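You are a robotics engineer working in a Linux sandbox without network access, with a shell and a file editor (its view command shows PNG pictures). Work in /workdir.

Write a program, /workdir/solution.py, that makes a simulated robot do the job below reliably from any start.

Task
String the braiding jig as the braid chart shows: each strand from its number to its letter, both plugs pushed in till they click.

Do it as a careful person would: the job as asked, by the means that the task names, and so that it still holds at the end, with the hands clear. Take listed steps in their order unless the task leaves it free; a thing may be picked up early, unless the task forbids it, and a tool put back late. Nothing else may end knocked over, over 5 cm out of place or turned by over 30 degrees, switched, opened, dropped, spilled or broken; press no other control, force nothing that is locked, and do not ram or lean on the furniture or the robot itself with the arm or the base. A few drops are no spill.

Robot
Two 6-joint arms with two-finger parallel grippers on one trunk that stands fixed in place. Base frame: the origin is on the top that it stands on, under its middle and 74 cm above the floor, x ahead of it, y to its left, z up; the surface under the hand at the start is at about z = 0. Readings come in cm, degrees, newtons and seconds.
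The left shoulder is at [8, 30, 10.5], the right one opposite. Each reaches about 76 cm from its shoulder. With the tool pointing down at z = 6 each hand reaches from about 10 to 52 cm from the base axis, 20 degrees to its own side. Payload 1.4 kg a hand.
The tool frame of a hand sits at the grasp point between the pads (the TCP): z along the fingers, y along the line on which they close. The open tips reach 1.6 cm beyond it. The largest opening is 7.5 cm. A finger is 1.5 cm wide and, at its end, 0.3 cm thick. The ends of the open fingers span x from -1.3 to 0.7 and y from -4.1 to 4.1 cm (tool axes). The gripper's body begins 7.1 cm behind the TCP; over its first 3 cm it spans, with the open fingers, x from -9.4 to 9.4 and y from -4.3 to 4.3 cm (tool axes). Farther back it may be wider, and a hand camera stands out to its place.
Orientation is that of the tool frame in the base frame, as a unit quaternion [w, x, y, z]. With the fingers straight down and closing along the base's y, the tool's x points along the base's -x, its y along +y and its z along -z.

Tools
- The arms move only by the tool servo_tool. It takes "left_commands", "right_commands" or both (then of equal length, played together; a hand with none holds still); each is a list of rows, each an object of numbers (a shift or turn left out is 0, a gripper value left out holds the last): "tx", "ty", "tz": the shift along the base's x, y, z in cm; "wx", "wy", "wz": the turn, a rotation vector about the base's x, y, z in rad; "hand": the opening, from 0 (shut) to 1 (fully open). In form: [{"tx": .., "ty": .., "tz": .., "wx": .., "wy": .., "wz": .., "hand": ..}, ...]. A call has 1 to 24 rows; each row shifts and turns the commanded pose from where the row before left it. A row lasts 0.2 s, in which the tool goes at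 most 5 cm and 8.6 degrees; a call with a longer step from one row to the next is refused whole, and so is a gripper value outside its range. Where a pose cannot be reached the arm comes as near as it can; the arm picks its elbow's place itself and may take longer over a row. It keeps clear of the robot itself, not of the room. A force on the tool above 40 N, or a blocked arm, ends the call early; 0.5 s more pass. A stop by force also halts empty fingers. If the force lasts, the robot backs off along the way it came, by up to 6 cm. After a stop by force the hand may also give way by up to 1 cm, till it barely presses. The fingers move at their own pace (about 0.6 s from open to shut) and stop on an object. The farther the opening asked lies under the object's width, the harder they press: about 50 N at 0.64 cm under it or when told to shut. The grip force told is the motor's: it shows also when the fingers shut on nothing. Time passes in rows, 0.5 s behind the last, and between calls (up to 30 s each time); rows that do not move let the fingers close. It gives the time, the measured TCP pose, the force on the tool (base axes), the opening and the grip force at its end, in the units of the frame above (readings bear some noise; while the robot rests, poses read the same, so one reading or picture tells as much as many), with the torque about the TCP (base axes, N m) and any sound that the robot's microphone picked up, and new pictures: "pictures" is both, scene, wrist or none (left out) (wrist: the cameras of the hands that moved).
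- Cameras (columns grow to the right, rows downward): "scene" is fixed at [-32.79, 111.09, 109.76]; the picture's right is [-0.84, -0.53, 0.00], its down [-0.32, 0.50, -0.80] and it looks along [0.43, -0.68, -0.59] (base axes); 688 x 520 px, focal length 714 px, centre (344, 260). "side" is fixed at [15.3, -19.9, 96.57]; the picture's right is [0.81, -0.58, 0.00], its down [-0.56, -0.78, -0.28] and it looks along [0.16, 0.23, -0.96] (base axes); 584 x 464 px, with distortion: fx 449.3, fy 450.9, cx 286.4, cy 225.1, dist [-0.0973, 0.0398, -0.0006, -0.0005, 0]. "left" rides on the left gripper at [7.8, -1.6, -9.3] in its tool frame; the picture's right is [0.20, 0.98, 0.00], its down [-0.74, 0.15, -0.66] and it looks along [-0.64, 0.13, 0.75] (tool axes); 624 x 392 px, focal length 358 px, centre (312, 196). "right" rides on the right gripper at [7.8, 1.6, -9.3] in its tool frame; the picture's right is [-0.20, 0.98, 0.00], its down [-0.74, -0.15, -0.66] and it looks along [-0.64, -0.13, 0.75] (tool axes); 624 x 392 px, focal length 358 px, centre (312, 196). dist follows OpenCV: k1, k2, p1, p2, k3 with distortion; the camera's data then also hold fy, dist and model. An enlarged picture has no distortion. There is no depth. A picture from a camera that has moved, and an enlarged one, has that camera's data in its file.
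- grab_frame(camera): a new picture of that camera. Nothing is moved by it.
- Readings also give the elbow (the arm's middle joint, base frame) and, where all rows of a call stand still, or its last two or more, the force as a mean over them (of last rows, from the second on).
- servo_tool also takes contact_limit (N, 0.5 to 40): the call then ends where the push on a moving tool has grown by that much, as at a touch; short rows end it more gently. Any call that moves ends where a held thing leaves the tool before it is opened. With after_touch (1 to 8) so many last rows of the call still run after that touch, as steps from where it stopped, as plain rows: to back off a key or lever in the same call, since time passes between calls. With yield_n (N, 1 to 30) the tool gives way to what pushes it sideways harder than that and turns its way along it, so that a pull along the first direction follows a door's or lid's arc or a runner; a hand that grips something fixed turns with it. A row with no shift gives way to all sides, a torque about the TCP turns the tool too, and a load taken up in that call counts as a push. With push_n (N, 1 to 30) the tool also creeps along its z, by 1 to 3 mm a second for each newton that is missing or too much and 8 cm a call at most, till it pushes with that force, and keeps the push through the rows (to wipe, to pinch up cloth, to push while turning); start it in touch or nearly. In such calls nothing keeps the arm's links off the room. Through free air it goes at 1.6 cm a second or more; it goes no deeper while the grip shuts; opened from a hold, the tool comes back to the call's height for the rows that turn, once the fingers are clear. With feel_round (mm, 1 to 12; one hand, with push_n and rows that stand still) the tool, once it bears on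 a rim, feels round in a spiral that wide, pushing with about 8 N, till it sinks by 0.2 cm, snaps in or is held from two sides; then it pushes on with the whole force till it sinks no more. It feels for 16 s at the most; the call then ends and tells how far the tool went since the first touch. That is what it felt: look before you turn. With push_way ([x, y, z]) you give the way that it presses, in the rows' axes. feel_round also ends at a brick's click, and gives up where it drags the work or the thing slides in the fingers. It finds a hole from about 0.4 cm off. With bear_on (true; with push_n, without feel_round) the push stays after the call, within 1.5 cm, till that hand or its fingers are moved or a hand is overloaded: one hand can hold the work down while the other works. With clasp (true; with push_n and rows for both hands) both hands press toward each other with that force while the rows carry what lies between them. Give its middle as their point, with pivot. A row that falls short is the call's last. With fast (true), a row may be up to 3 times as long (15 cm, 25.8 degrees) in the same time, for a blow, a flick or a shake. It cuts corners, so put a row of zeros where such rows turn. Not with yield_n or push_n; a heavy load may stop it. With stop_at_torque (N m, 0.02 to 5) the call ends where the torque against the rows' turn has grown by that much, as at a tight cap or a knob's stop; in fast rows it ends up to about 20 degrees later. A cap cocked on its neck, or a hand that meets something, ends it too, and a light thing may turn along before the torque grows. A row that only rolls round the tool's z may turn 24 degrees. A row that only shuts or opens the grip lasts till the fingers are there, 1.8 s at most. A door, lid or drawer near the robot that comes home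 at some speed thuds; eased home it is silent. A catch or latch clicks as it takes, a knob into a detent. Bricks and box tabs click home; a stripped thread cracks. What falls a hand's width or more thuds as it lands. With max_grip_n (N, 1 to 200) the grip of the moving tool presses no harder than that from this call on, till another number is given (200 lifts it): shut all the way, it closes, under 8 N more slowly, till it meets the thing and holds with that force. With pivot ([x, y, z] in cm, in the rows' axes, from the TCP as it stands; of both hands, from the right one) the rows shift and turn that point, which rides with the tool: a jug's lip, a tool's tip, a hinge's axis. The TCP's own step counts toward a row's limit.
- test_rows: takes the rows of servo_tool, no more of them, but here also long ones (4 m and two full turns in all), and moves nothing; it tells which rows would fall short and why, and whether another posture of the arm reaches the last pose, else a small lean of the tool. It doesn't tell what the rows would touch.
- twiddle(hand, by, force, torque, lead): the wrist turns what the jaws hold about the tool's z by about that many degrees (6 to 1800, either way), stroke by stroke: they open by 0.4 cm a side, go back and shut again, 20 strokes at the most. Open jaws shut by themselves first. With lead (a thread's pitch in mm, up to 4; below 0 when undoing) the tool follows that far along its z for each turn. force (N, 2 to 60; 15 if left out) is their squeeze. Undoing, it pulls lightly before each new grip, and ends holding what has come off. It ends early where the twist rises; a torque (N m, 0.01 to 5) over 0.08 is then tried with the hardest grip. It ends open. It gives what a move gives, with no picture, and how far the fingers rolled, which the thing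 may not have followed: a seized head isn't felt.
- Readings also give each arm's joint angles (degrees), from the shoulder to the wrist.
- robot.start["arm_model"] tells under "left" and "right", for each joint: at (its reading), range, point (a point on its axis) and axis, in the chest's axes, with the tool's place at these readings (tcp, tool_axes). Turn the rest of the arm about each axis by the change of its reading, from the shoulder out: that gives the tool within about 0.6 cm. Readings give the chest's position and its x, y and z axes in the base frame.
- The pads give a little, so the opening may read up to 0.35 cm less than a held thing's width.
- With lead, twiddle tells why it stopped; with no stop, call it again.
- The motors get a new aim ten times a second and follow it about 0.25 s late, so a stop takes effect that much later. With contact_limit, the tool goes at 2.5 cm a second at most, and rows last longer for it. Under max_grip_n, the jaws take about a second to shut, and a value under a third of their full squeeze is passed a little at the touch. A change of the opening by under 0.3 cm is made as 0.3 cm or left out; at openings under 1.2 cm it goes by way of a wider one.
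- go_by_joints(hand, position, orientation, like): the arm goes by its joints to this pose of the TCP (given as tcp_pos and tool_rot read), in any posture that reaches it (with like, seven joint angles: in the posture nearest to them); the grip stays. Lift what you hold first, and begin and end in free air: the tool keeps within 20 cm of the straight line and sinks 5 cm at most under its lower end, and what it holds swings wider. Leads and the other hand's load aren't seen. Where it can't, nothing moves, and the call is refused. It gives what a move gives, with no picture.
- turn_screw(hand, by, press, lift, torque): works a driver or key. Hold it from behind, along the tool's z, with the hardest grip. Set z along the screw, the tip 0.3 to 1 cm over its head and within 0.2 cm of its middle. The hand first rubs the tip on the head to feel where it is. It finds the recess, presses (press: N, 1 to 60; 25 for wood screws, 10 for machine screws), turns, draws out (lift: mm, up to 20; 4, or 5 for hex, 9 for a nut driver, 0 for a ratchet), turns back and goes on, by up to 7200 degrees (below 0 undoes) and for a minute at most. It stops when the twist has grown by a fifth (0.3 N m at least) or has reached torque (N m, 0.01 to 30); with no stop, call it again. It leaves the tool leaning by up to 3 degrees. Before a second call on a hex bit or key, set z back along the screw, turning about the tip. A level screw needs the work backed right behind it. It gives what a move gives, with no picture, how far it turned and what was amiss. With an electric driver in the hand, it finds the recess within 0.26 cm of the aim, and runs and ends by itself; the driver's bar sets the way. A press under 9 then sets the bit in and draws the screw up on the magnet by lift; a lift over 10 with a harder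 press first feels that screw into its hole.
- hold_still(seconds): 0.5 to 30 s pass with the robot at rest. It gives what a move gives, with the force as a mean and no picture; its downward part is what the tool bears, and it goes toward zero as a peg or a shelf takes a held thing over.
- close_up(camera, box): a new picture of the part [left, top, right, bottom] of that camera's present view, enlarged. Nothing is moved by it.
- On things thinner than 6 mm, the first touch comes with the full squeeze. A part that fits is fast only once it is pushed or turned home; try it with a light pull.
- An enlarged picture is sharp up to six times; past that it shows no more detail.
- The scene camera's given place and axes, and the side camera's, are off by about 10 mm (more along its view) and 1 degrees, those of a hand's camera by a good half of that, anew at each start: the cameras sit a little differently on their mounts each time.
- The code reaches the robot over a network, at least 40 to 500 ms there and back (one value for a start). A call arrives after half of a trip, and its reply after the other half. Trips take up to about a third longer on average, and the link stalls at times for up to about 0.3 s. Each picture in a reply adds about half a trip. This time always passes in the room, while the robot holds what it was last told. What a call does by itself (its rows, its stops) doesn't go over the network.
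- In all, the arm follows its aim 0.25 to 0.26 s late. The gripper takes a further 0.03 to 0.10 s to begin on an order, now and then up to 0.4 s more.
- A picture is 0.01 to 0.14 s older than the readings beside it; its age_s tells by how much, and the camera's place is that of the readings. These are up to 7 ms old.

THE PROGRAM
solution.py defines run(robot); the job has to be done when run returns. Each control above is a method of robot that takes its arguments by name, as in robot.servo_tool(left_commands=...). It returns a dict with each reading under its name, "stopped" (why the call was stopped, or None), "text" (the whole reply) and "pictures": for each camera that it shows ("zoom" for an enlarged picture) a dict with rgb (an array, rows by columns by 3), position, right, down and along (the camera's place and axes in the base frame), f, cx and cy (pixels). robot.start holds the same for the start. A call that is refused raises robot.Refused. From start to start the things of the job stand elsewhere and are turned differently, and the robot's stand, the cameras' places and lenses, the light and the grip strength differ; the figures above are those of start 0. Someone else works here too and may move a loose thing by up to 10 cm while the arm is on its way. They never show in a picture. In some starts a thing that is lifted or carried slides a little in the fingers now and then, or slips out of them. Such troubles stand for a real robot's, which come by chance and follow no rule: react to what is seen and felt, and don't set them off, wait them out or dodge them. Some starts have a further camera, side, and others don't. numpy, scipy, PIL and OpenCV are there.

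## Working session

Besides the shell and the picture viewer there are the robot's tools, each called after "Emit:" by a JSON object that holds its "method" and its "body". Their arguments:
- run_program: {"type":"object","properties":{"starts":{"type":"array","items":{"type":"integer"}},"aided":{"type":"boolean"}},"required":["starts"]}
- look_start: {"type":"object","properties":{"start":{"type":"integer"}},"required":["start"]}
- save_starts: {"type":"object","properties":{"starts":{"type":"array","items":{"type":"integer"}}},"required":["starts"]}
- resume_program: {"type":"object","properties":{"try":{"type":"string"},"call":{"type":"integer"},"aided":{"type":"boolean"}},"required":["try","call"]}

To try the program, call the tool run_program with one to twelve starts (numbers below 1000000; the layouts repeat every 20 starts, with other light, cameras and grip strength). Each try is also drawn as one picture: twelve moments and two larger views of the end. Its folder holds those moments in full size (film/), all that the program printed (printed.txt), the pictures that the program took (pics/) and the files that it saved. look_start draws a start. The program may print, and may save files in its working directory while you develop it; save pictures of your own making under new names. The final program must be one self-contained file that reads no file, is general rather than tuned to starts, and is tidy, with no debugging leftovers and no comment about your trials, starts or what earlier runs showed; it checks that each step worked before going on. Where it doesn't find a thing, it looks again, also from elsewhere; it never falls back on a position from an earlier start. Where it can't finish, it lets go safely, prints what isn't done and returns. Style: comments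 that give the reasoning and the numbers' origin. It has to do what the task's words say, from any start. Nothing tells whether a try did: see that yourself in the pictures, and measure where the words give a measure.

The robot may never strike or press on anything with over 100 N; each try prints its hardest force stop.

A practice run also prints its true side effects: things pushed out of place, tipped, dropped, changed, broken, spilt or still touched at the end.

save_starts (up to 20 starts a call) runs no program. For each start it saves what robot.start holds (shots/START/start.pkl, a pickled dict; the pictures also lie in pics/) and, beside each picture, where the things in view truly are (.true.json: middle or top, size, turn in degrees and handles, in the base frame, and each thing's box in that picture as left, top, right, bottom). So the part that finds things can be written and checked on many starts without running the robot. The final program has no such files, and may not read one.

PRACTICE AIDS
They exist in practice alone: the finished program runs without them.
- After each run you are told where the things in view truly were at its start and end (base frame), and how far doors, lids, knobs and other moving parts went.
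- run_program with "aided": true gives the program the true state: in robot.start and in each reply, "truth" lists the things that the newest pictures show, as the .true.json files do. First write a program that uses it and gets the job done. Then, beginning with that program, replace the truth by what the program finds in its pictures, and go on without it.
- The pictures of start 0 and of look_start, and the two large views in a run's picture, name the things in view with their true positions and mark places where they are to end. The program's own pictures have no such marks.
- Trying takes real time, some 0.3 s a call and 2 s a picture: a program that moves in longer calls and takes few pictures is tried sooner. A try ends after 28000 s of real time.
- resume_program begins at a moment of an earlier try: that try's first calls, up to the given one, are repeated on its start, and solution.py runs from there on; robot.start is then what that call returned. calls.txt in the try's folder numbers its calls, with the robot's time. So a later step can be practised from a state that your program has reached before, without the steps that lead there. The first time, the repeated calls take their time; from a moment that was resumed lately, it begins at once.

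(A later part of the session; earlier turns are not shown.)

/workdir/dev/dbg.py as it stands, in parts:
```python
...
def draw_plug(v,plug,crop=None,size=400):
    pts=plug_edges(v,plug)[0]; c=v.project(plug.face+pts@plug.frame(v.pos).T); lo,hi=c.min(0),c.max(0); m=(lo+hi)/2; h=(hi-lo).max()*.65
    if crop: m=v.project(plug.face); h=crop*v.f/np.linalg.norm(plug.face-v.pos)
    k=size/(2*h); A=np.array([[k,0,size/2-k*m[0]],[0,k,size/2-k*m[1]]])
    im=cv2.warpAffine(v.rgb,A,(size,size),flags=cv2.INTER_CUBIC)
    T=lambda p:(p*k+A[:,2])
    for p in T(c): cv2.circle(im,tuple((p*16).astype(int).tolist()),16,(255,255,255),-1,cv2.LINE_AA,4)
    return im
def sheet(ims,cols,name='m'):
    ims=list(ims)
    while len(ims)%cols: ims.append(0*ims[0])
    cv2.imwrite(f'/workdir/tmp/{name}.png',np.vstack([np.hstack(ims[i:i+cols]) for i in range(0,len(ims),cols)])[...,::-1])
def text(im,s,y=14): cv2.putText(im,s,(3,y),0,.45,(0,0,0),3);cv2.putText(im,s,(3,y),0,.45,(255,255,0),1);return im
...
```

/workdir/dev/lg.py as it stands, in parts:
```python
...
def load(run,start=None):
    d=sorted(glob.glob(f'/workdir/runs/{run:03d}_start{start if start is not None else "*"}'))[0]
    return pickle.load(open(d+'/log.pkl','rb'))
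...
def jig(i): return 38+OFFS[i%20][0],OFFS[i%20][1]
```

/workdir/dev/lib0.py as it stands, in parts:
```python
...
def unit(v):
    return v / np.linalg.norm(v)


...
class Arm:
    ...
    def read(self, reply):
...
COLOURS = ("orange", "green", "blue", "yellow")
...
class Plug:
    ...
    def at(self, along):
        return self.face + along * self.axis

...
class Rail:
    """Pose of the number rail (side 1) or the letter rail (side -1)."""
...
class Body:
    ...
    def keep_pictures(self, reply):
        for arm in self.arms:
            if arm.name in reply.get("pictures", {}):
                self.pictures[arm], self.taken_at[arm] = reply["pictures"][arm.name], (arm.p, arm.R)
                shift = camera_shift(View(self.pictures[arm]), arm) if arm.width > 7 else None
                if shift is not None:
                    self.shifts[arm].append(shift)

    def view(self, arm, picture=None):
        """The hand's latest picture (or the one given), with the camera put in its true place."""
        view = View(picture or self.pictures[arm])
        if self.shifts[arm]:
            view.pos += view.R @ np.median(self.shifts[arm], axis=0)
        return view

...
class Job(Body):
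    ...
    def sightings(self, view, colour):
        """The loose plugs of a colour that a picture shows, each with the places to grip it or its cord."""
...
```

```bash
cd /workdir/dev; sed -n 330,620p p5_job.py; cat x_dev.py; cat t_plan.py; cat st.py
```

```text
        # The thin cord is caught only with the fingertips on the ground, so there the touch ends the way.
        # The joints' friction can pass for a touch: hence a second go where the hand is still high.
        for _ in range(2):
            touched = self.lower(arm, *grasp.pose(plug, -1.0 if grasp.slack else -0.2), hand=NARROW / OPENING)
            held = arm.in_hand(plug)
            note("touch", bool(touched), held.face, held.axis, held.at(-GRIP_BACK), arm.force)  #DBG
            if held.at(-GRIP_BACK)[2] < (0.3 if grasp.slack else 1.25):
                break
        if held.at(-GRIP_BACK)[2] > 1.8:   # the fingertips end 1.6 cm beyond the TCP
            raise Setback(f"something is in the fingers' way to the {colour} strand")
        self.servo({arm: [row(hand=0.0)]})
        note("width", arm.width)  #DBG
        if not (0.05 < arm.width < 0.5 if grasp.slack else 1.0 < arm.width < 1.4):   # a plug reads 1.17, a cord 0.3
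            raise Setback(f"the fingers did not close on the {colour} strand alone")
        held = Plug(held.face * [1, 0, 1], held.axis * [1, 0, 1])
        if self.plugs_in_at_once(colour, grasp):
            held = self.measure_held(colour, arm, held)
        self.holding = grasp
        for seen in itertools.chain(*self.seen.values()):
            for hold in seen.holds:
                hold.beside.discard(colour)
        self.lift(colour, arm)
        return held

    def measure_held(self, colour, arm, held):
        """The plug's pose in the hand, from an enlarged picture of its front: it may have slid."""
        plug, share = fit_plug(self.enlarged(arm, held.face, 2.4), colour, arm.in_room(held), loose=0.7, length=0.8)
        held = arm.in_hand(plug)
        jut = held.face[0] / held.axis[0]   # of the face, from the fingers' middle
        note("held", round(share, 2), held.face, held.axis, round(jut, 2), round(held.at(-jut)[2], 2))  #DBG
        if share < 0.5 or abs(held.face[1]) > 0.4 or not -0.25 < held.axis[2] < 0.5 or not 1.0 < jut < 2.6 or held.at(-jut)[2] > 1.6:
            raise Setback(f"the {colour} plug sits badly in the fingers")
        return held

    def check_grip(self):
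        if self.holding.arm.width < (0.05 if self.holding.slack else 0.9):
            raise Setback("a strand slipped out of the fingers")

    def lift(self, colour, arm):
        """Rise with a strand; if its other end is seated, a little towards that, so that the cord stays slack."""
        anchors = [self.socket(colour, other) for other in self.plugged_by(colour)]
        self.rise(arm, drift=3 * unit((anchors[0] - arm.p) * [1, 1, 0]) - 2 * UP if anchors else np.zeros(3))
        self.check_grip()

    def carry(self, arm, path, **options):
        self.follow({arm: path}, **options)
        self.check_grip()

    def hoist(self, arm, bearing, radius):
        """Lift a whole strand off the table, that far from the arm's base."""
        p = arm.points[0] * [1, 1, 0] + radius * heading(bearing) + 29 * UP
        self.carry(arm, arm.swing(p, arm.leaning(p, tool(bearing))), step=2.0)

    def hoist_here(self, arm):
        outward = (arm.p - arm.points[0])[:2]
        self.hoist(arm, azimuth(outward), np.clip(np.linalg.norm(outward), 20, 30))

    def lay_tail(self, colour, arm, held):
        """Lift the whole strand and set its free end down before the jig, where the other hand can take it."""
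        self.hoist_here(arm)
        # The stiff cord hangs its free plug 9 cm beyond the hand and 23 cm below it. Landed a little too
        # far from the socket, the plug is then drawn straight, and stops short of the board.
        socket = self.socket(colour, arm) * [1, 1, 0]
        for angle in range(158 - 8 * self.chart[colour][arm], 90, -4):
            way = heading(-arm.side * angle)
            if np.linalg.norm(socket + 28 * way - MAST) > 9:
                break
        level = tool(-arm.side * min(angle, 142), np.degrees(np.arcsin(-held.axis[2])))
        p = socket + 19 * way + 31 * UP
        self.carry(arm, arm.swing(p, arm.leaning(p, level)), step=1.5)
        p = p - 11 * UP
        self.carry(arm, arm.line(p, arm.leaning(p, level)), step=1.5)

    def places_before_jig(self, colour):
        """Places for the free plug of a strand that is seated at one end: at its cord's length, pointing away."""
        other = self.plugged_by(colour)[0]
        anchor = self.socket(colour, other) * [1, 1, 0]
        for turn, aim in itertools.product((0, 25, -25, 50, -50, 80, -80), ((-17, -5), (-15, -8), (-17, 0))):
            way = unit(self.middle() + [aim[0], aim[1] * other.side, 0] - anchor)
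            yield Plug(anchor + (TETHER - self.holding.slack) * way + PLUG_RADIUS * UP, heading(azimuth(way) + turn))

    def places_before_arm(self, colour):
        """Places for a loose strand: straight out from the arm's base, with its near plug 18 cm from there."""
        grasp = self.holding
        base = grasp.arm.points[0] * [1, 1, 0] + PLUG_RADIUS * UP
        others = [hold.plug.face for other in COLOURS if other != colour for seen in self.distinct(other) for hold in seen.holds]

        def room(bearing):
            return min([6.0, *(np.linalg.norm(base + 19.5 * heading(bearing) - point) for point in others)])

        for bearing in sorted((0, 10, -10, 20, -20), key=lambda bearing: -room(bearing)):
            way = heading(bearing)
            yield Plug(base + (18 + grasp.slack) * way, -way) if grasp.upright else Plug(base + (45 - grasp.slack) * way, way)

    def lay_down(self, colour):
        """Lay the held strand on free ground, so that a plug can be taken upright."""
        grasp, arm, loose = self.holding, self.holding.arm, not self.plugged_by(colour)
        places = self.places_before_arm(colour) if loose else self.places_before_jig(colour)
        plug = next((plug for plug in places if self.clearance(grasp, plug) > 1 and self.feasible(grasp, plug)), None)
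        if plug is None:
            raise Setback(f"there is no place to lay the {colour} strand")
        note("NB lay", colour, plug.face - self.middle(), round(azimuth(plug.axis)))  #DBG
        if loose:   # the free end lands first and the strand is drawn out from it
            self.hoist_here(arm)
            self.hoist(arm, azimuth(plug.face - arm.points[0]), 30 if grasp.upright else 21)
        p, R = grasp.pose(plug, 7)
        self.carry(arm, arm.swing(p, arm.leaning(p, R)), step=1.5)
        self.carry(arm, arm.line(*grasp.pose(plug, 2)), step=1.0)
        self.lower(arm, *grasp.pose(plug, -0.5))
        self.release(arm)
        near = Plug(plug.at(grasp.slack), plug.axis)
        if loose and not grasp.upright:
            near = Plug(near.at(-27), -near.axis)
        self.seen[colour] = [Sighting(near, 30.0, [Hold(near, 0, set())])]

    def release(self, arm):
        self.servo({arm: [row(hand=(NARROW + 0.4) / OPENING)]})
        self.holding = None
        self.rise(arm)

    # ---- plugging in

    def aimed(self, colour, arm, held, roll):
        """The pose that puts the pin's tip at the mouth of its socket, along the socket's axis."""
        inward = self.rails[arm].inward
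        R = tool(azimuth(-inward), np.degrees(np.arcsin(-held.axis[2])), arm.side * roll)
        R = rot(np.cross(R @ held.axis, inward)) @ R
        return self.socket(colour, arm) - R @ held.at(PIN_LENGTH), R

    def roll_for(self, colour, arm, held):
        """The hand leans back, off the chart, and as much more as its wrist needs to reach and to push."""
        for roll in (15, 20, 25, 30):
            p, R = self.aimed(colour, arm, held, roll)
            q = arm.solve(p, R)[0]
            pushing = q + wind_up(arm.jacobian(q, R @ held.face), PUSHES[-1] * self.rails[arm].inward)
            if min(arm.margin(pushing), arm.solve(p + 4.5 * UP, R)[1]) > 5:
                break
        return roll

    def track_rail(self, arm, slack):
        rail = find_rail(self.view(arm), self.rails[arm], slack)
        note("rail", None if rail is None else (DEBUG["marks"], rail.origin, np.degrees(rotvec(rail.R))))  #DBG
        self.rails[arm] = rail or self.rails[arm]

    def press(self, arm, held, travel, forces):
        """Move the plug by `travel` cm along its socket, with each of the forces in turn. True at its click.

        The joints are soft springs: a plain shift of the command would tilt the hand by a degree for
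        each newton and jam the pin. So each joint is wound up by just its share of the force.
        """
        way, start, R = self.rails[arm].inward, arm.in_room(held), arm.R
        J = arm.jacobian(arm.q, start.face - arm.p)
        advance = np.linalg.solve(J, np.r_[travel * way, 0, 0, 0])
        command, rest = arm.q + arm.lead, arm.q + advance + JOINT_LAG * np.sign(advance)
        for force in forces:
            rest = rest + np.linalg.solve(J, np.r_[0, 0, 0, rotvec(R @ arm.R.T)])   # undo any tilt, about the plug
            aim = np.clip(rest + wind_up(J, force * way), *(arm.limits + [0.03, -0.03]).T)
            reply = self.servo({arm: rows_along(arm.joint_path(command, aim), 5) + [row()] * 2})
            command, clicked = aim, "snap" in reply.get("heard", "")
            note("  push", force, arm.in_room(held).face - start.face, np.degrees(rotvec(arm.R @ R.T)), reply.get(arm.name + "_mean force"), reply.get("heard"))  #DBG
            if reply["stopped"] or "out of reach" in reply["text"]:   # the robot has unwound the command itself
                return clicked
            if clicked or travel < 0 and (arm.in_room(held).face - start.face) @ way < 0.8 * travel:
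                break
        reply = self.servo({arm: rows_along(arm.joint_path(command, arm.q), 6)})   # unwind, or the hand would spring
        arm.lead = np.zeros(6)
        return clicked or "snap" in reply.get("heard", "")

    def plug_in(self, colour, arm, held):
        def go(gap, offset, **options):
            p, R = self.aimed(colour, arm, held, roll)
            self.carry(arm, arm.line(p - gap * self.rails[arm].inward + offset, R), **options)

        roll = self.roll_for(colour, arm, held)
        # First over the rail, and nearer its middle: from there the camera sees most of the marks.
        go(-1.0, [-1 - SOCKET_X[self.chart[colour][arm]] / 2, 0, 4.5], step=1.5, look=True)
        self.track_rail(arm, 1.8)
        go(2.0, [0, 0, 2.5], step=1.0)
        # A socket catches a pin from 0.4 cm off. Heights are the least sure, so later tries vary them.
        for height in (0, 0, 0.25, -0.25):
            go(1.8, [0, 0, height], step=0.7)
            held = self.measure_held(colour, arm, held)
            go(0.8, [0, 0, height], step=0.4, look=True)
            self.track_rail(arm, 0.8)
            go(0.1, [0, 0, height], step=0.3)
            note(" gap", 0.1, self.rails[arm].R.T @ (arm.in_room(held).at(PIN_LENGTH) - self.socket(colour, arm)))  #DBG
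            if self.press(arm, held, 1.0, PUSHES):
                self.seated.add((colour, arm))
                self.release(arm)
                return
            self.press(arm, held, -2.0, (-1, -4, -8))
            go(2.4, [0, 0, 0], step=0.7)
        raise Setback(f"the {colour} plug did not click")

    def inspect(self, arm):
        """Look along a rail; a plug that does not show in its socket from any side counts as loose again."""
        missing = {colour for colour in COLOURS if (colour, arm) in self.seated}
        for shift in ([0, 0, 0], [-3, -2 * arm.side, 0], [3, -2 * arm.side, 0]):
            if missing:
                view = self.look_from(arm, RAIL_VIEW, self.middle() + shift)
                self.track_rail(arm, 1.8)
                for colour in missing:  #DBG
                    plug, share = fit_plug(view, colour, Plug(self.socket(colour, arm), self.rails[arm].inward), loose=0.3, slant=0.1)  #DBG
                    note("inspect", colour, round(share, 2), self.rails[arm].R.T @ (plug.face - self.socket(colour, arm)), round(shows_plug(view, colour, Plug(self.socket(colour, arm), self.rails[arm].inward)), 2))  #DBG
                missing = {colour for colour in missing if shows_plug(view, colour, Plug(self.socket(colour, arm), self.rails[arm].inward)) < 0.5}
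        self.seated -= {(colour, arm) for colour in missing}

    # ---- the whole

    def advance(self, colour):
        """Take a loose plug of a strand and plug it in, or else lay the strand where that can be done."""
        grasp, plug = self.approach(colour)
        held = self.grip(colour, grasp, plug)
        if not self.plugs_in_at_once(colour, grasp):
            self.lay_down(colour)
            return
        if not self.plugged_by(colour):
            self.lay_tail(colour, grasp.arm, held)
        self.plug_in(colour, grasp.arm, held)

    def recover(self, colour):
        """After a setback: lay down what is still held, open the fingers and get them clear."""
        with suppress(Setback, self.robot.Refused):
            if self.holding:
                self.lift(colour, self.holding.arm)
                self.lay_down(colour)
        for arm in self.arms:
            with suppress(Setback, self.robot.Refused):
                if arm.width < NARROW:
                    self.release(arm)
                self.rise(arm)
        self.holding = None

    def prepare(self):
        """Find the jig and the strands and read the chart. Returns the order of the strands."""
        pictures = [(arm, self.pictures[arm]) for arm in self.look_around()]
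        views = [(arm, self.view(arm, picture)) for arm, picture in pictures]
        self.find_jig(views)
        self.read_chart()
        self.seen = {colour: [seen for _, view in views for seen in self.sightings(view, colour)] for colour in COLOURS}
        # From a near socket a free end only just clears the opposite rail, and it slides into that rail's
        # corner if other cords lift it. So those strands come first, but each after any that lies on it.
        pairs, order = crossings([view for _, view in views]), []
        for colour in sorted(COLOURS, key=lambda colour: -min(self.chart[colour].values())):
            order += [upper for upper, lower in pairs if lower == colour] + [colour]
        return list(dict.fromkeys(order))

    def string(self, order, turns):
        while True:
            # A strand takes two or three turns. One that has had six waits till the others are out of its way.
            left = [colour for colour in order if len(self.plugged_by(colour)) < 2 and turns[colour] < 12]
            if not left:
                return
            colour = min(left, key=lambda colour: turns[colour] // 6)
            turns[colour] += 1
            try:
                self.advance(colour)
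            except (Setback, self.robot.Refused) as why:
                note("SETBACK", why)  #DBG
                self.recover(colour)

    def run(self):
        order = self.prepare()
        note("order", order)  #DBG
        turns = dict.fromkeys(order, 0)
        for _ in range(3):
            self.string(order, turns)
            count = len(self.seated)
            for arm in self.arms:
                with suppress(Setback, self.robot.Refused):
                    self.inspect(arm)
            if len(self.seated) == count:
                break
        for arm in self.arms:
            with suppress(Setback, self.robot.Refused):
                self.park(arm)
        print("seated", len(self.seated), turns)  #DBG


def run(robot):
    robot = Logged(robot)  #DBG
    Job(robot).run()


import pickle, traceback
np.set_printoptions(precision=2, suppress=True, linewidth=200, legacy='1.25')
NOTES = []; VERBOSE = 0; LOG = []
def note(*a, level=1):
    s = ' '.join(str(x) for x in a).replace('array', '')
    NOTES.append(f'[{len(LOG)}] ' + s)
    if level <= VERBOSE: print(s)
class Logged:
    def __init__(s, robot):
        s.robot = robot; s.start = robot.start; s.Refused = robot.Refused; LOG.append(('start', 'start', {}, robot.start))
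    def __getattr__(s, name):
        def f(**k):
            o = getattr(s.robot, name)(**k); LOG.append(('', name, k, o))
            ex = [l for l in o['text'].split('\n') if not l.startswith(('left_', 'right_', 'chest', 'clock', 'left joints', 'right joints', 'heard: snap', 'stopped in row')) and 'stops so far' not in l and 'hardest press' not in l and name == 'servo_tool']
            if ex: note('   >>', ex)
            return o
        return f
def snap(job, tag):
    if not SNAP: return
    o = job.robot.grab_frame(camera='scene')
    note('snap', tag, [a.p for a in job.arms], [(t['name'][0], t['centre'], round(t['yaw']), round(t['tilt'])) for t in o.get('truth', []) if 'cord plug' in t['name']])
SNAP = False
_run = run
def run(robot):
    try: _run(robot)
    except Exception: print(traceback.format_exc()[-700:])
    finally:
        pickle.dump(LOG, open('log.pkl', 'wb')); open('notes.txt', 'w').write('\n'.join(NOTES) + '\n')
from dbg import *
import sys,time,re
class Fake:
    def __init__(s,st): s.start=st
    def test_rows(s,**k): return {'text':'ok'}
lib0.note=lambda *a,**k: a[0]=='==' and print('  ',*a[1:])
for run,st in [tuple(map(int,x.split(':'))) for x in sys.argv[1:]]:
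    L=load(run,st); j=Job(Fake(L[0][3])); j.park=lambda arm:None; P=[]
    for e in L[1:9]:
        for a in j.arms: a.read(e[3])
        j.keep_pictures(e[3]); P+=[(a,j.pictures[a]) for a in j.arms if a.name in e[3].get('pictures',{})]
    V=[j.view(a,p) for a,p in P[:12]]; xc,yc=jig(st)
    j.rails={a:Rail(a.side,[xc,yc+.5+a.side*11.3,3.3]) for a in j.arms}
    j.chart={c:dict(zip(j.arms,k)) for c,k in dict(orange=(0,2),green=(1,0),blue=(2,3),yellow=(3,1)).items()}
    t=time.time(); j.seen={c:[s for v in V for s in j.sightings(v,c)] for c in COLOURS}; t1=time.time()
    print('##',st,crossings(V),{c[0]:[(*np.round(s.plug.face[:2]).astype(int).tolist(),len(s.holds)) for s in j.distinct(c)] for c in COLOURS})
    for c in COLOURS: j.best_grip(c,np.inf)
print(t1-t,time.time()-t1)
# st.py RUN [width] [max lines] : digest of notes
import sys,glob,re
W=int(sys.argv[2]) if len(sys.argv)>2 else 150; M=int(sys.argv[3]) if len(sys.argv)>3 else 10
for d in sorted(glob.glob(f'/workdir/runs/{int(sys.argv[1]):03d}_start*')):
    N=open(d+'/notes.txt').read().split('\n'); print('##',d.split('/')[-1],open(d+'/printed.txt').read().strip().split('\n')[-1][:150])
    F=[re.search(r'push (\S+)',l)[1] for l in N if l.endswith(' snap') and 'push' in l]; print('   snaps at',' '.join(F))
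    out=[];seen=set()
    for l in N:
        if 'stops so far' in l or 'hardest press' in l: continue
        if any(w in l for w in ('SETBACK','>>','push -1 ','chart None','order','NB ')):
            key=re.sub(r'[-\d\. ]+','',l)[:60]
            if key not in seen or 'SETBACK' in l: out.append(l[:W])
            seen.add(key)
    for l in out[:M]: print('  ',l)
    if len(out)>M: print('   ...',len(out)-M,'more')
```

```bash
cd /workdir/dev; cat dbg.py lg.py pv.py t_tail.py; ls ../runs | tr '\n' ' '; python t_plan.py 16:0 16:3 16:8 16:10 16:12 11:14 11:15 11:4 13:11 13:2 13:7
```

```text
from lg import *
from lib0 import *
import lib0
lib0.note=lambda *a,**k:print(*a)
def draw_plug(v,plug,crop=None,size=400):
    pts=plug_edges(v,plug)[0]; c=v.project(plug.face+pts@plug.frame(v.pos).T); lo,hi=c.min(0),c.max(0); m=(lo+hi)/2; h=(hi-lo).max()*.65
    if crop: m=v.project(plug.face); h=crop*v.f/np.linalg.norm(plug.face-v.pos)
    k=size/(2*h); A=np.array([[k,0,size/2-k*m[0]],[0,k,size/2-k*m[1]]])
    im=cv2.warpAffine(v.rgb,A,(size,size),flags=cv2.INTER_CUBIC)
    T=lambda p:(p*k+A[:,2])
    for p in T(c): cv2.circle(im,tuple((p*16).astype(int).tolist()),16,(255,255,255),-1,cv2.LINE_AA,4)
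    return im
def sheet(ims,cols,name='m'):
    ims=list(ims)
    while len(ims)%cols: ims.append(0*ims[0])
    cv2.imwrite(f'/workdir/tmp/{name}.png',np.vstack([np.hstack(ims[i:i+cols]) for i in range(0,len(ims),cols)])[...,::-1])
def text(im,s,y=14): cv2.putText(im,s,(3,y),0,.45,(0,0,0),3);cv2.putText(im,s,(3,y),0,.45,(255,255,0),1);return im
def toolpose(o,h):
    w,x,y,z=o[h+'_tool_rot'];return np.array(o[h+'_tcp_pos']),Rotation.from_quat([x,y,z,w]).as_matrix()
def plot(series,w=700,h=180,lines=True,title=''):
    im=np.full((h,w,3),255,np.uint8)
    X=np.concatenate([np.asarray(s[0],float) for s in series]);Y=np.concatenate([np.asarray(s[1],float) for s in series])
    x0,x1,y0,y1=X.min(),X.max()+1e-9,Y.min(),Y.max()+1e-9
    T=lambda x,y:(int(40+(x-x0)/(x1-x0)*(w-50)),int(h-15-(y-y0)/(y1-y0)*(h-25)))
    for y in np.linspace(y0,y1,5): cv2.line(im,T(x0,y),T(x1,y),(220,220,220));cv2.putText(im,'%.2f'%y,(0,T(x0,y)[1]),0,.33,(0,0,0))
    for x in np.linspace(x0,x1,5): cv2.putText(im,'%.1f'%x,(T(x,y0)[0]-15,h-2),0,.33,(0,0,0))
    if x0<0<x1: cv2.line(im,T(0,y0),T(0,y1),(150,150,150))
    for s,c in zip(series,[(0,0,255),(255,80,0),(0,150,0),(150,0,150),(0,0,0)]):
        P=[T(x,y) for x,y in zip(*s)]
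        for p in P: cv2.circle(im,p,2,c,-1)
        if lines: cv2.polylines(im,[np.array(P)],False,c,1,cv2.LINE_AA)
    cv2.putText(im,title,(50,12),0,.4,(0,0,0))
    return im
import pickle,glob,json
import numpy as np
np.set_printoptions(precision=2,suppress=True,linewidth=170)
def load(run,start=None):
    d=sorted(glob.glob(f'/workdir/runs/{run:03d}_start{start if start is not None else "*"}'))[0]
    return pickle.load(open(d+'/log.pkl','rb'))
def shot(i): return pickle.load(open(f'/workdir/shots/{i}/start.pkl','rb'))
def truth(i):
    T={}
    for f in glob.glob(f'/workdir/shots/{i}/pics/*.true.json'):
        for t in json.load(open(f))['things']: T[(t['name'],tuple(t['centre']))]=t
    return list(T.values())
OFFS={0:(0,0),1:(0,-5),12:(-10,0),15:(-5,5),19:(-5,-5),**{i:(0,5) for i in (2,3,5,6)},**{i:(-5,0) for i in (4,11,17,18)},**{i:(0,-5) for i in (7,8,9,10,13,14,16)}}
def jig(i): return 38+OFFS[i%20][0],OFFS[i%20][1]
# pv.py RUN START COLS SCALE idx...  : pictures of logged calls (note index = len(LOG) after the call)
from dbg import *
import sys
L=load(int(sys.argv[1]),sys.argv[2]); ims=[]; sc=float(sys.argv[4])
for i in sys.argv[5:]:
    cam=i.split(':')[1] if ':' in i else None; i=int(i.split(':')[0])
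    for k,p in L[i-1][3].get('pictures',{}).items():
        if cam and not k.startswith(cam): continue
        im=cv2.resize(p['rgb'],(int(624*sc),int(392*sc)),interpolation=cv2.INTER_AREA if sc<=1 else cv2.INTER_CUBIC); ims.append(text(im,f'{i} {k}'))
sheet(ims,int(sys.argv[3]))
from lg import *
import sys,re
for run,st in [(13,11),(16,10),(16,3),(16,8),(16,12),(16,0)]:
    L=load(run,st); N=open(glob.glob(f'/workdir/runs/{run:03d}_start{st}/notes.txt')[0]).read().split('\n')
    xc,yc=jig(st); m=np.array([xc-.5,yc+.5,0])
    print('##',run,st)
    E=[(int(re.match(r'\[(\d+)\]',l)[1]),l.split()[2]) for l in N if ' == ' in l]
    done=set()
    for (i,c),(j,c2) in zip(E,E[1:]):
        if c!=c2 or c in done or j-i<15: continue
        done.add(c); out=[]
        for k in range(i+10,j+8):
            o=L[k][3]
            T=[t for t in o.get('truth',[]) if t['name']==c+' cord plug' and t['centre'][2]<2.5]
            if T and 'pictures' in o and o['pictures']:
                s='(%.1f,%.1f)%d'%(*(np.array(T[0]['centre'])-m)[:2],T[0]['yaw'])
                if not out or out[-1].split(':')[1]!=s: out.append('%.0f:%s'%(o.get('clock',0),s))
        print(c,' '.join(out[:6]))
002_start11 003_start11 004_start11 004_start12 004_start13 004_start3 004_start5 004_start8 005_start11 006_start11 007_start11 008_start11 009_start11 010_start11 011_start0 011_start10 011_start12 011_start14 011_start15 011_start3 011_start4 011_start8 012_start11 012_start2 013_start11 013_start2 013_start7 014_start11 015_start0 015_start12 015_start19 015_start5 016_start0 016_start10 016_start12 016_start3 016_start8 017_start11 018_start11 ## 0 [] {'o': [(34, 17, 6)], 'g': [(30, -15, 3)], 'b': [(32, 23, 2), (56, 32, 6)], 'y': [(39, -20, 6), (14, -9, 6)]}
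   orange 29 left True 0 -18 0 [-4.15 16.51  0.5 ] -159 1.1 
   green 69 right True 0 18 0 [ -7.55 -15.7    0.65] 159 0.4 
   blue 18 left True 0 0 0 [-6.45 22.86  0.61] -160 5.2 
   yellow 13 right True 0 0 0 [-23.88  -9.91   0.63] 155 3.8 
## 3 [('orange', 'blue')] {'o': [(18, 32, 6), (46, 26, 6)], 'g': [(17, -19, 6), (44, -22, 6)], 'b': [(26, 30, 1), (55, 21, 6)], 'y': [(30, -14, 4), (55, -24, 6)]}
   orange 7 left True 0 0 0 [-19.62  26.65   0.66] 152 3.8 
   green 8 right True 0 0 0 [-21.45 -24.07   0.5 ] 171 7.0 
   blue 125 left True 0 0 0 [-11.52  24.13   0.6 ] 165 3.6 {'orange'}
   yellow 17 right True 0 0 0 [ -8.32 -19.54   0.45] 155 2.1 
## 8 [('yellow', 'green')] {'o': [(14, 15, 6), (41, 13, 6), (16, 10, 6)], 'g': [(16, -26, 6), (39, -29, 4)], 'b': [(19, 25, 6), (43, 23, 6), (48, 14, 1)], 'y': [(40, -26, 6), (13, -31, 6)]}
   orange 9 left True 0 0 0 [-24.31  19.81   0.56] 177 4.9 
   green 6 right True 0 0 0 [-22.25 -21.2   -0.21] 153 6.5 
   blue 12 left True 0 0 0 [-19.1   29.28   0.49] 180 11.3 
   yellow 7 right True 0 0 0 [-25.14 -26.7    0.69] -170 6.9 
## 10 [] {'o': [(39, 14, 6), (13, 5, 6)], 'g': [(34, -29, 6), (59, -29, 6)], 'b': [(13, 17, 6), (41, 19, 6)], 'y': [(39, -23, 6), (14, -12, 6)]}
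   orange 14 left True 0 0 0 [-24.82   9.09   0.71] -157 4.0 
   green 14 right True 0 0 0 [ -3.66 -24.96   0.57] -179 6.7 
   blue 12 left True 0 0 0 [-24.62  21.23   0.57] -175 4.8 
   yellow 12 right True 0 0 0 [-24.31  -7.3    0.67] 155 3.7 
## 12 [] {'o': [(21, 19, 1), (14, 19, 6), (42, 16, 6), (35, 7, 1)], 'g': [(13, -24, 6), (37, -33, 3)], 'b': [(28, 15, 6), (4, 12, 6)], 'y': [(34, -19, 6), (4, -16, 6)]}
   orange 9 left True 0 0 0 [-7.23 18.51  3.67] 177 1.6 
   green 6 right True 0 0 0 [-14.91 -24.01   0.5 ] 157 6.2 
   blue 13 left True 0 0 0 [-23.65  12.     0.63] -173 3.7 
   yellow 9 right True 0 0 0 [-24.32 -16.91   0.61] 173 4.2 
## 14 [('blue', 'orange')] {'o': [(21, 20, 6), (15, 20, 6), (42, 12, 6)], 'g': [(12, -22, 6), (36, -35, 2)], 'b': [(24, 17, 6), (51, 16, 6)], 'y': [(23, -19, 5), (47, -27, 6)]}
   orange 8 left True 0 0 0 [-22.53  24.15   0.45] 166 5.1 
   green 6 right True 0 0 0 [-26.18 -17.49   0.64] 152 5.8 
   blue 126 left True 0 0 0 [-14.34  21.01   0.34] -177 3.4 {'orange'}
   yellow 30 right True 0 18 0 [-15.39 -14.02   0.56] 161 0.7 
## 15 [('orange', 'blue')] {'o': [(35, 28, 6), (12, 14, 6)], 'g': [(17, -20, 6), (44, -26, 6)], 'b': [(44, 21, 6), (19, 28, 6)], 'y': [(20, -11, 4), (48, -17, 6)]}
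   orange 11 left True 0 0 0 [-21.46   8.57   0.87] -153 1.3 
   green 8 right True 0 0 0 [-16.48 -25.54   0.47] 168 7.7 
   blue 11 left True 0 0 0 [-13.82  22.82  -0.36] -176 4.9 
   yellow 22 right True 0 10 0 [-12.5  -16.76   0.65] 163 1.3 
## 4 [('orange', 'blue')] {'o': [(19, 21, 6), (46, 14, 6), (21, 15, 1)], 'g': [(26, -30, 4)], 'b': [(16, 15, 6), (41, 27, 6)], 'y': [(18, -20, 6), (46, -21, 6)]}
   orange 9 left True 0 0 0 [-13.61  20.39   0.45] 165 1.5 
   green 11 right True 0 0 0 [ -6.68 -30.56   0.5 ] -174 11.4 
   blue 17 left True 0 0 0 [-16.81  14.94   0.6 ] -154 1.1 
   yellow 10 right True 0 0 0 [-14.55 -20.74   0.43] 177 3.3 
## 11 [] {'o': [(38, 19, 6), (11, 18, 4)], 'g': [(33, -16, 6), (5, -8, 6)], 'b': [(19, 28, 6), (46, 26, 6)], 'y': [(17, -22, 6), (43, -18, 6)]}
   orange 7 left True 0 0 0 [-22.24  17.44   0.72] -179 2.6 
   green 11 right True 0 0 0 [-28.45  -8.83   0.79] 172 7.3 
   blue 11 left True 0 0 0 [-14.02  27.29   0.67] 176 8.5 
   yellow 9 right True 0 0 0 [-16.4  -22.83   0.66] -170 3.1 
## 2 [] {'o': [(16, 27, 6), (44, 27, 6)], 'g': [(37, -26, 6), (11, -15, 6)], 'b': [(13, 19, 6), (40, 22, 6)], 'y': [(28, -14, 6), (50, -22, 6)]}
   orange 6 left True 0 0 0 [-22.24  21.06   0.4 ] -175 4.4 
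   green 8 right True 0 0 0 [-26.52 -20.97   0.77] 158 7.2 
   blue 11 left True 0 0 0 [-25.35  13.43   0.66] -175 5.0 
   yellow 36 left True 0 10 0 [-10.21 -19.93  -0.17] 12 1.7 
## 7 [] {'o': [(31, 14, 6), (13, 14, 6), (40, 12, 6)], 'g': [(21, -28, 6), (48, -35, 6)], 'b': [(23, 17, 2), (49, 18, 6)], 'y': [(15, -18, 6), (43, -18, 6)]}
   orange 9 left True 0 0 0 [-24.94  18.97   0.57] 176 5.4 
   green 8 right True 0 0 0 [-16.92 -23.65   0.42] 168 6.1 
   blue 15 left True 0 0 0 [-15.01  21.83   0.65] -177 4.0 
   yellow 10 right True 0 0 0 [-23.08 -13.59   0.4 ] 177 4.8 
4.438466310501099 1.2167141437530518
```

View /workdir/tmp/layouts.png

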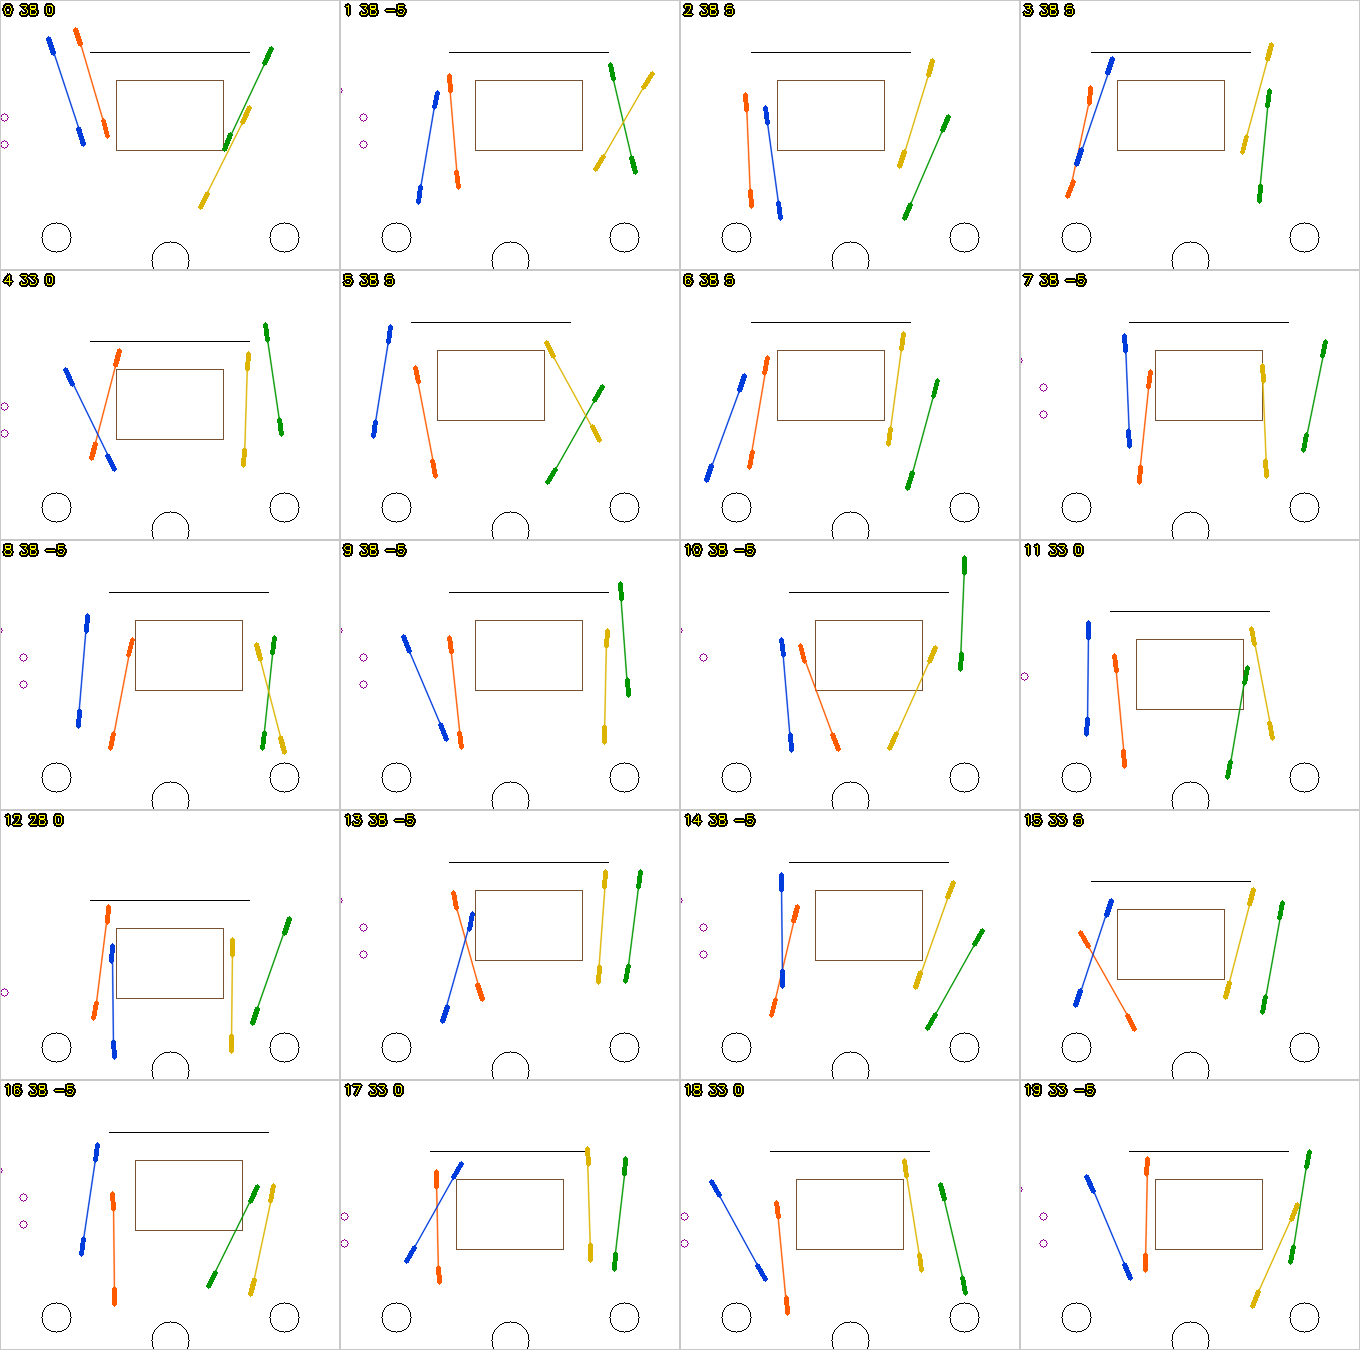

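```bash
cd /workdir/dev; cat > t_sight.py <<'E'
from dbg import *
import sys,time,re
class Fake:
    def __init__(s,st): s.start=st
    def test_rows(s,**k): return {'text':'ok'}
lib0.note=lambda *a,**k: None
ims=[];good=[]
for run,st in [tuple(map(int,x.split(':'))) for x in sys.argv[1:]]:
    L=load(run,st); j=Job(Fake(L[0][3])); j.park=lambda arm:None; P=[]
    T={}
    for n,e in enumerate(L[1:9]):
        for a in j.arms: a.read(e[3])
        j.keep_pictures(e[3]); P+=[(a,j.pictures[a]) for a in j.arms if a.name in e[3].get('pictures',{})]
        for t in e[3].get('truth',[]):
            if 'cord plug' in t['name']: T[(t['name'],tuple(np.round(np.array(t['centre'])/2)))]=t
    V=[j.view(a,p) for a,p in P[:12]]; xc,yc=jig(st)
    j.rails={a:Rail(a.side,[xc,yc+.5+a.side*11.3,3.3]) for a in j.arms}
    for c in COLOURS:
        TT=[t for t in T.values() if t['name'].startswith(c)]
        for i,v in enumerate(V):
            for s in j.sightings(v,c):
                t=min(TT,key=lambda t:np.linalg.norm(np.array(t['centre'])-s.plug.at(-1.3)))
                d=np.linalg.norm((np.array(t['centre'])-s.plug.at(-1.3))[:2])
                far=[u for u in TT if np.linalg.norm(np.array(u['centre'])-t['centre'])>15]
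                da=np.degrees(np.arccos(unit(np.array(t['centre'])-far[0]['centre'])@s.plug.axis)) if far else 0
                sight=unit(s.plug.face-v.pos)
                info=(round(s.distance),round(np.degrees(np.arcsin(-sight[2]))),round(np.degrees(np.arccos(abs(sight@s.plug.axis)))))
                if d>3.5 or da>35:
                    print(st,c,i,s.plug.face,'d %.1f da %d'%(d,da),info,len(s.holds))
                    ims.append(text(draw_plug(v,s.plug,crop=6,size=220),f'{st} {c} {i} {info}'))
                else: good.append((*info,d,da))
good=np.array(good); print(len(good))
for lo in range(10,55,5):
    g=good[(good[:,0]>=lo)&(good[:,0]<lo+5)]
    if len(g): print(lo,len(g),'d',g[:,3].mean().round(1),g[:,3].max().round(1),'da',g[:,4].mean().round(),g[:,4].max().round())
if ims: sheet(ims,6)
E
python t_sight.py 16:0 16:3 16:8 16:10 16:12 11:14 11:15 11:4 13:11 13:2 13:7 15:19 15:5
```

```text
0 green 11 [ 30.22 -15.04  -0.08] d 0.8 da 39 (29, 53, 35) 6
0 blue 2 [31.79 23.81 -0.33] d 0.8 da 46 (28, 58, 74) 6
0 yellow 6 [15.54 -9.14  0.28] d 1.0 da 49 (45, 23, 45) 1
8 orange 7 [16.15 10.06  0.73] d 5.8 da 3 (45, 23, 62) 6
8 green 11 [ 15.75 -25.7   -0.21] d 1.9 da 44 (29, 56, 16) 6
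8 blue 0 [43.41 23.1   0.52] d 4.6 da 6 (36, 38, 32) 6
8 blue 2 [44.42 25.13  1.05] d 4.6 da 19 (37, 39, 56) 6
8 blue 9 [47.63 13.72  0.04] d 9.1 da 61 (49, 28, 15) 1
10 green 1 [ 58.61 -29.32   0.63] d 4.4 da 2 (48, 26, 26) 6
10 green 3 [ 59.09 -29.42   0.64] d 3.9 da 2 (48, 28, 29) 6
12 orange 1 [35.02  6.79  1.74] d 11.4 da 148 (42, 28, 81) 1
12 orange 4 [20.77 19.01  3.67] d 6.4 da 5 (21, 61, 77) 1
12 blue 6 [27.88 14.84  0.69] d 4.0 da 8 (23, 51, 86) 6
14 orange 4 [21.3  20.44  3.99] d 6.1 da 1 (20, 63, 82) 6
14 blue 5 [23.42 14.48  0.34] d 3.9 da 28 (47, 28, 58) 2
15 blue 10 [19.18 28.32 -0.36] d 1.5 da 51 (27, 61, 16) 6
4 orange 7 [44.93  9.12  0.37] d 5.3 da 30 (45, 23, 54) 2
4 orange 7 [20.94 14.76  0.5 ] d 6.1 da 11 (48, 21, 54) 1
2 yellow 7 [ 27.79 -14.43  -0.17] d 1.0 da 133 (23, 49, 63) 6
7 orange 6 [31.32 14.27  0.63] d 10.4 da 13 (24, 48, 77) 6
7 orange 10 [38.83 14.51  2.48] d 4.7 da 25 (30, 48, 46) 1
249
20 30 d 0.9 2.3 da 5.0 12.0
25 97 d 1.1 3.2 da 7.0 30.0
30 67 d 1.5 3.3 da 5.0 34.0
35 41 d 1.9 3.4 da 6.0 21.0
40 7 d 1.6 2.2 da 3.0 8.0
45 6 d 2.4 3.4 da 5.0 10.0
50 1 d 2.9 2.9 da 2.0 2.0
```

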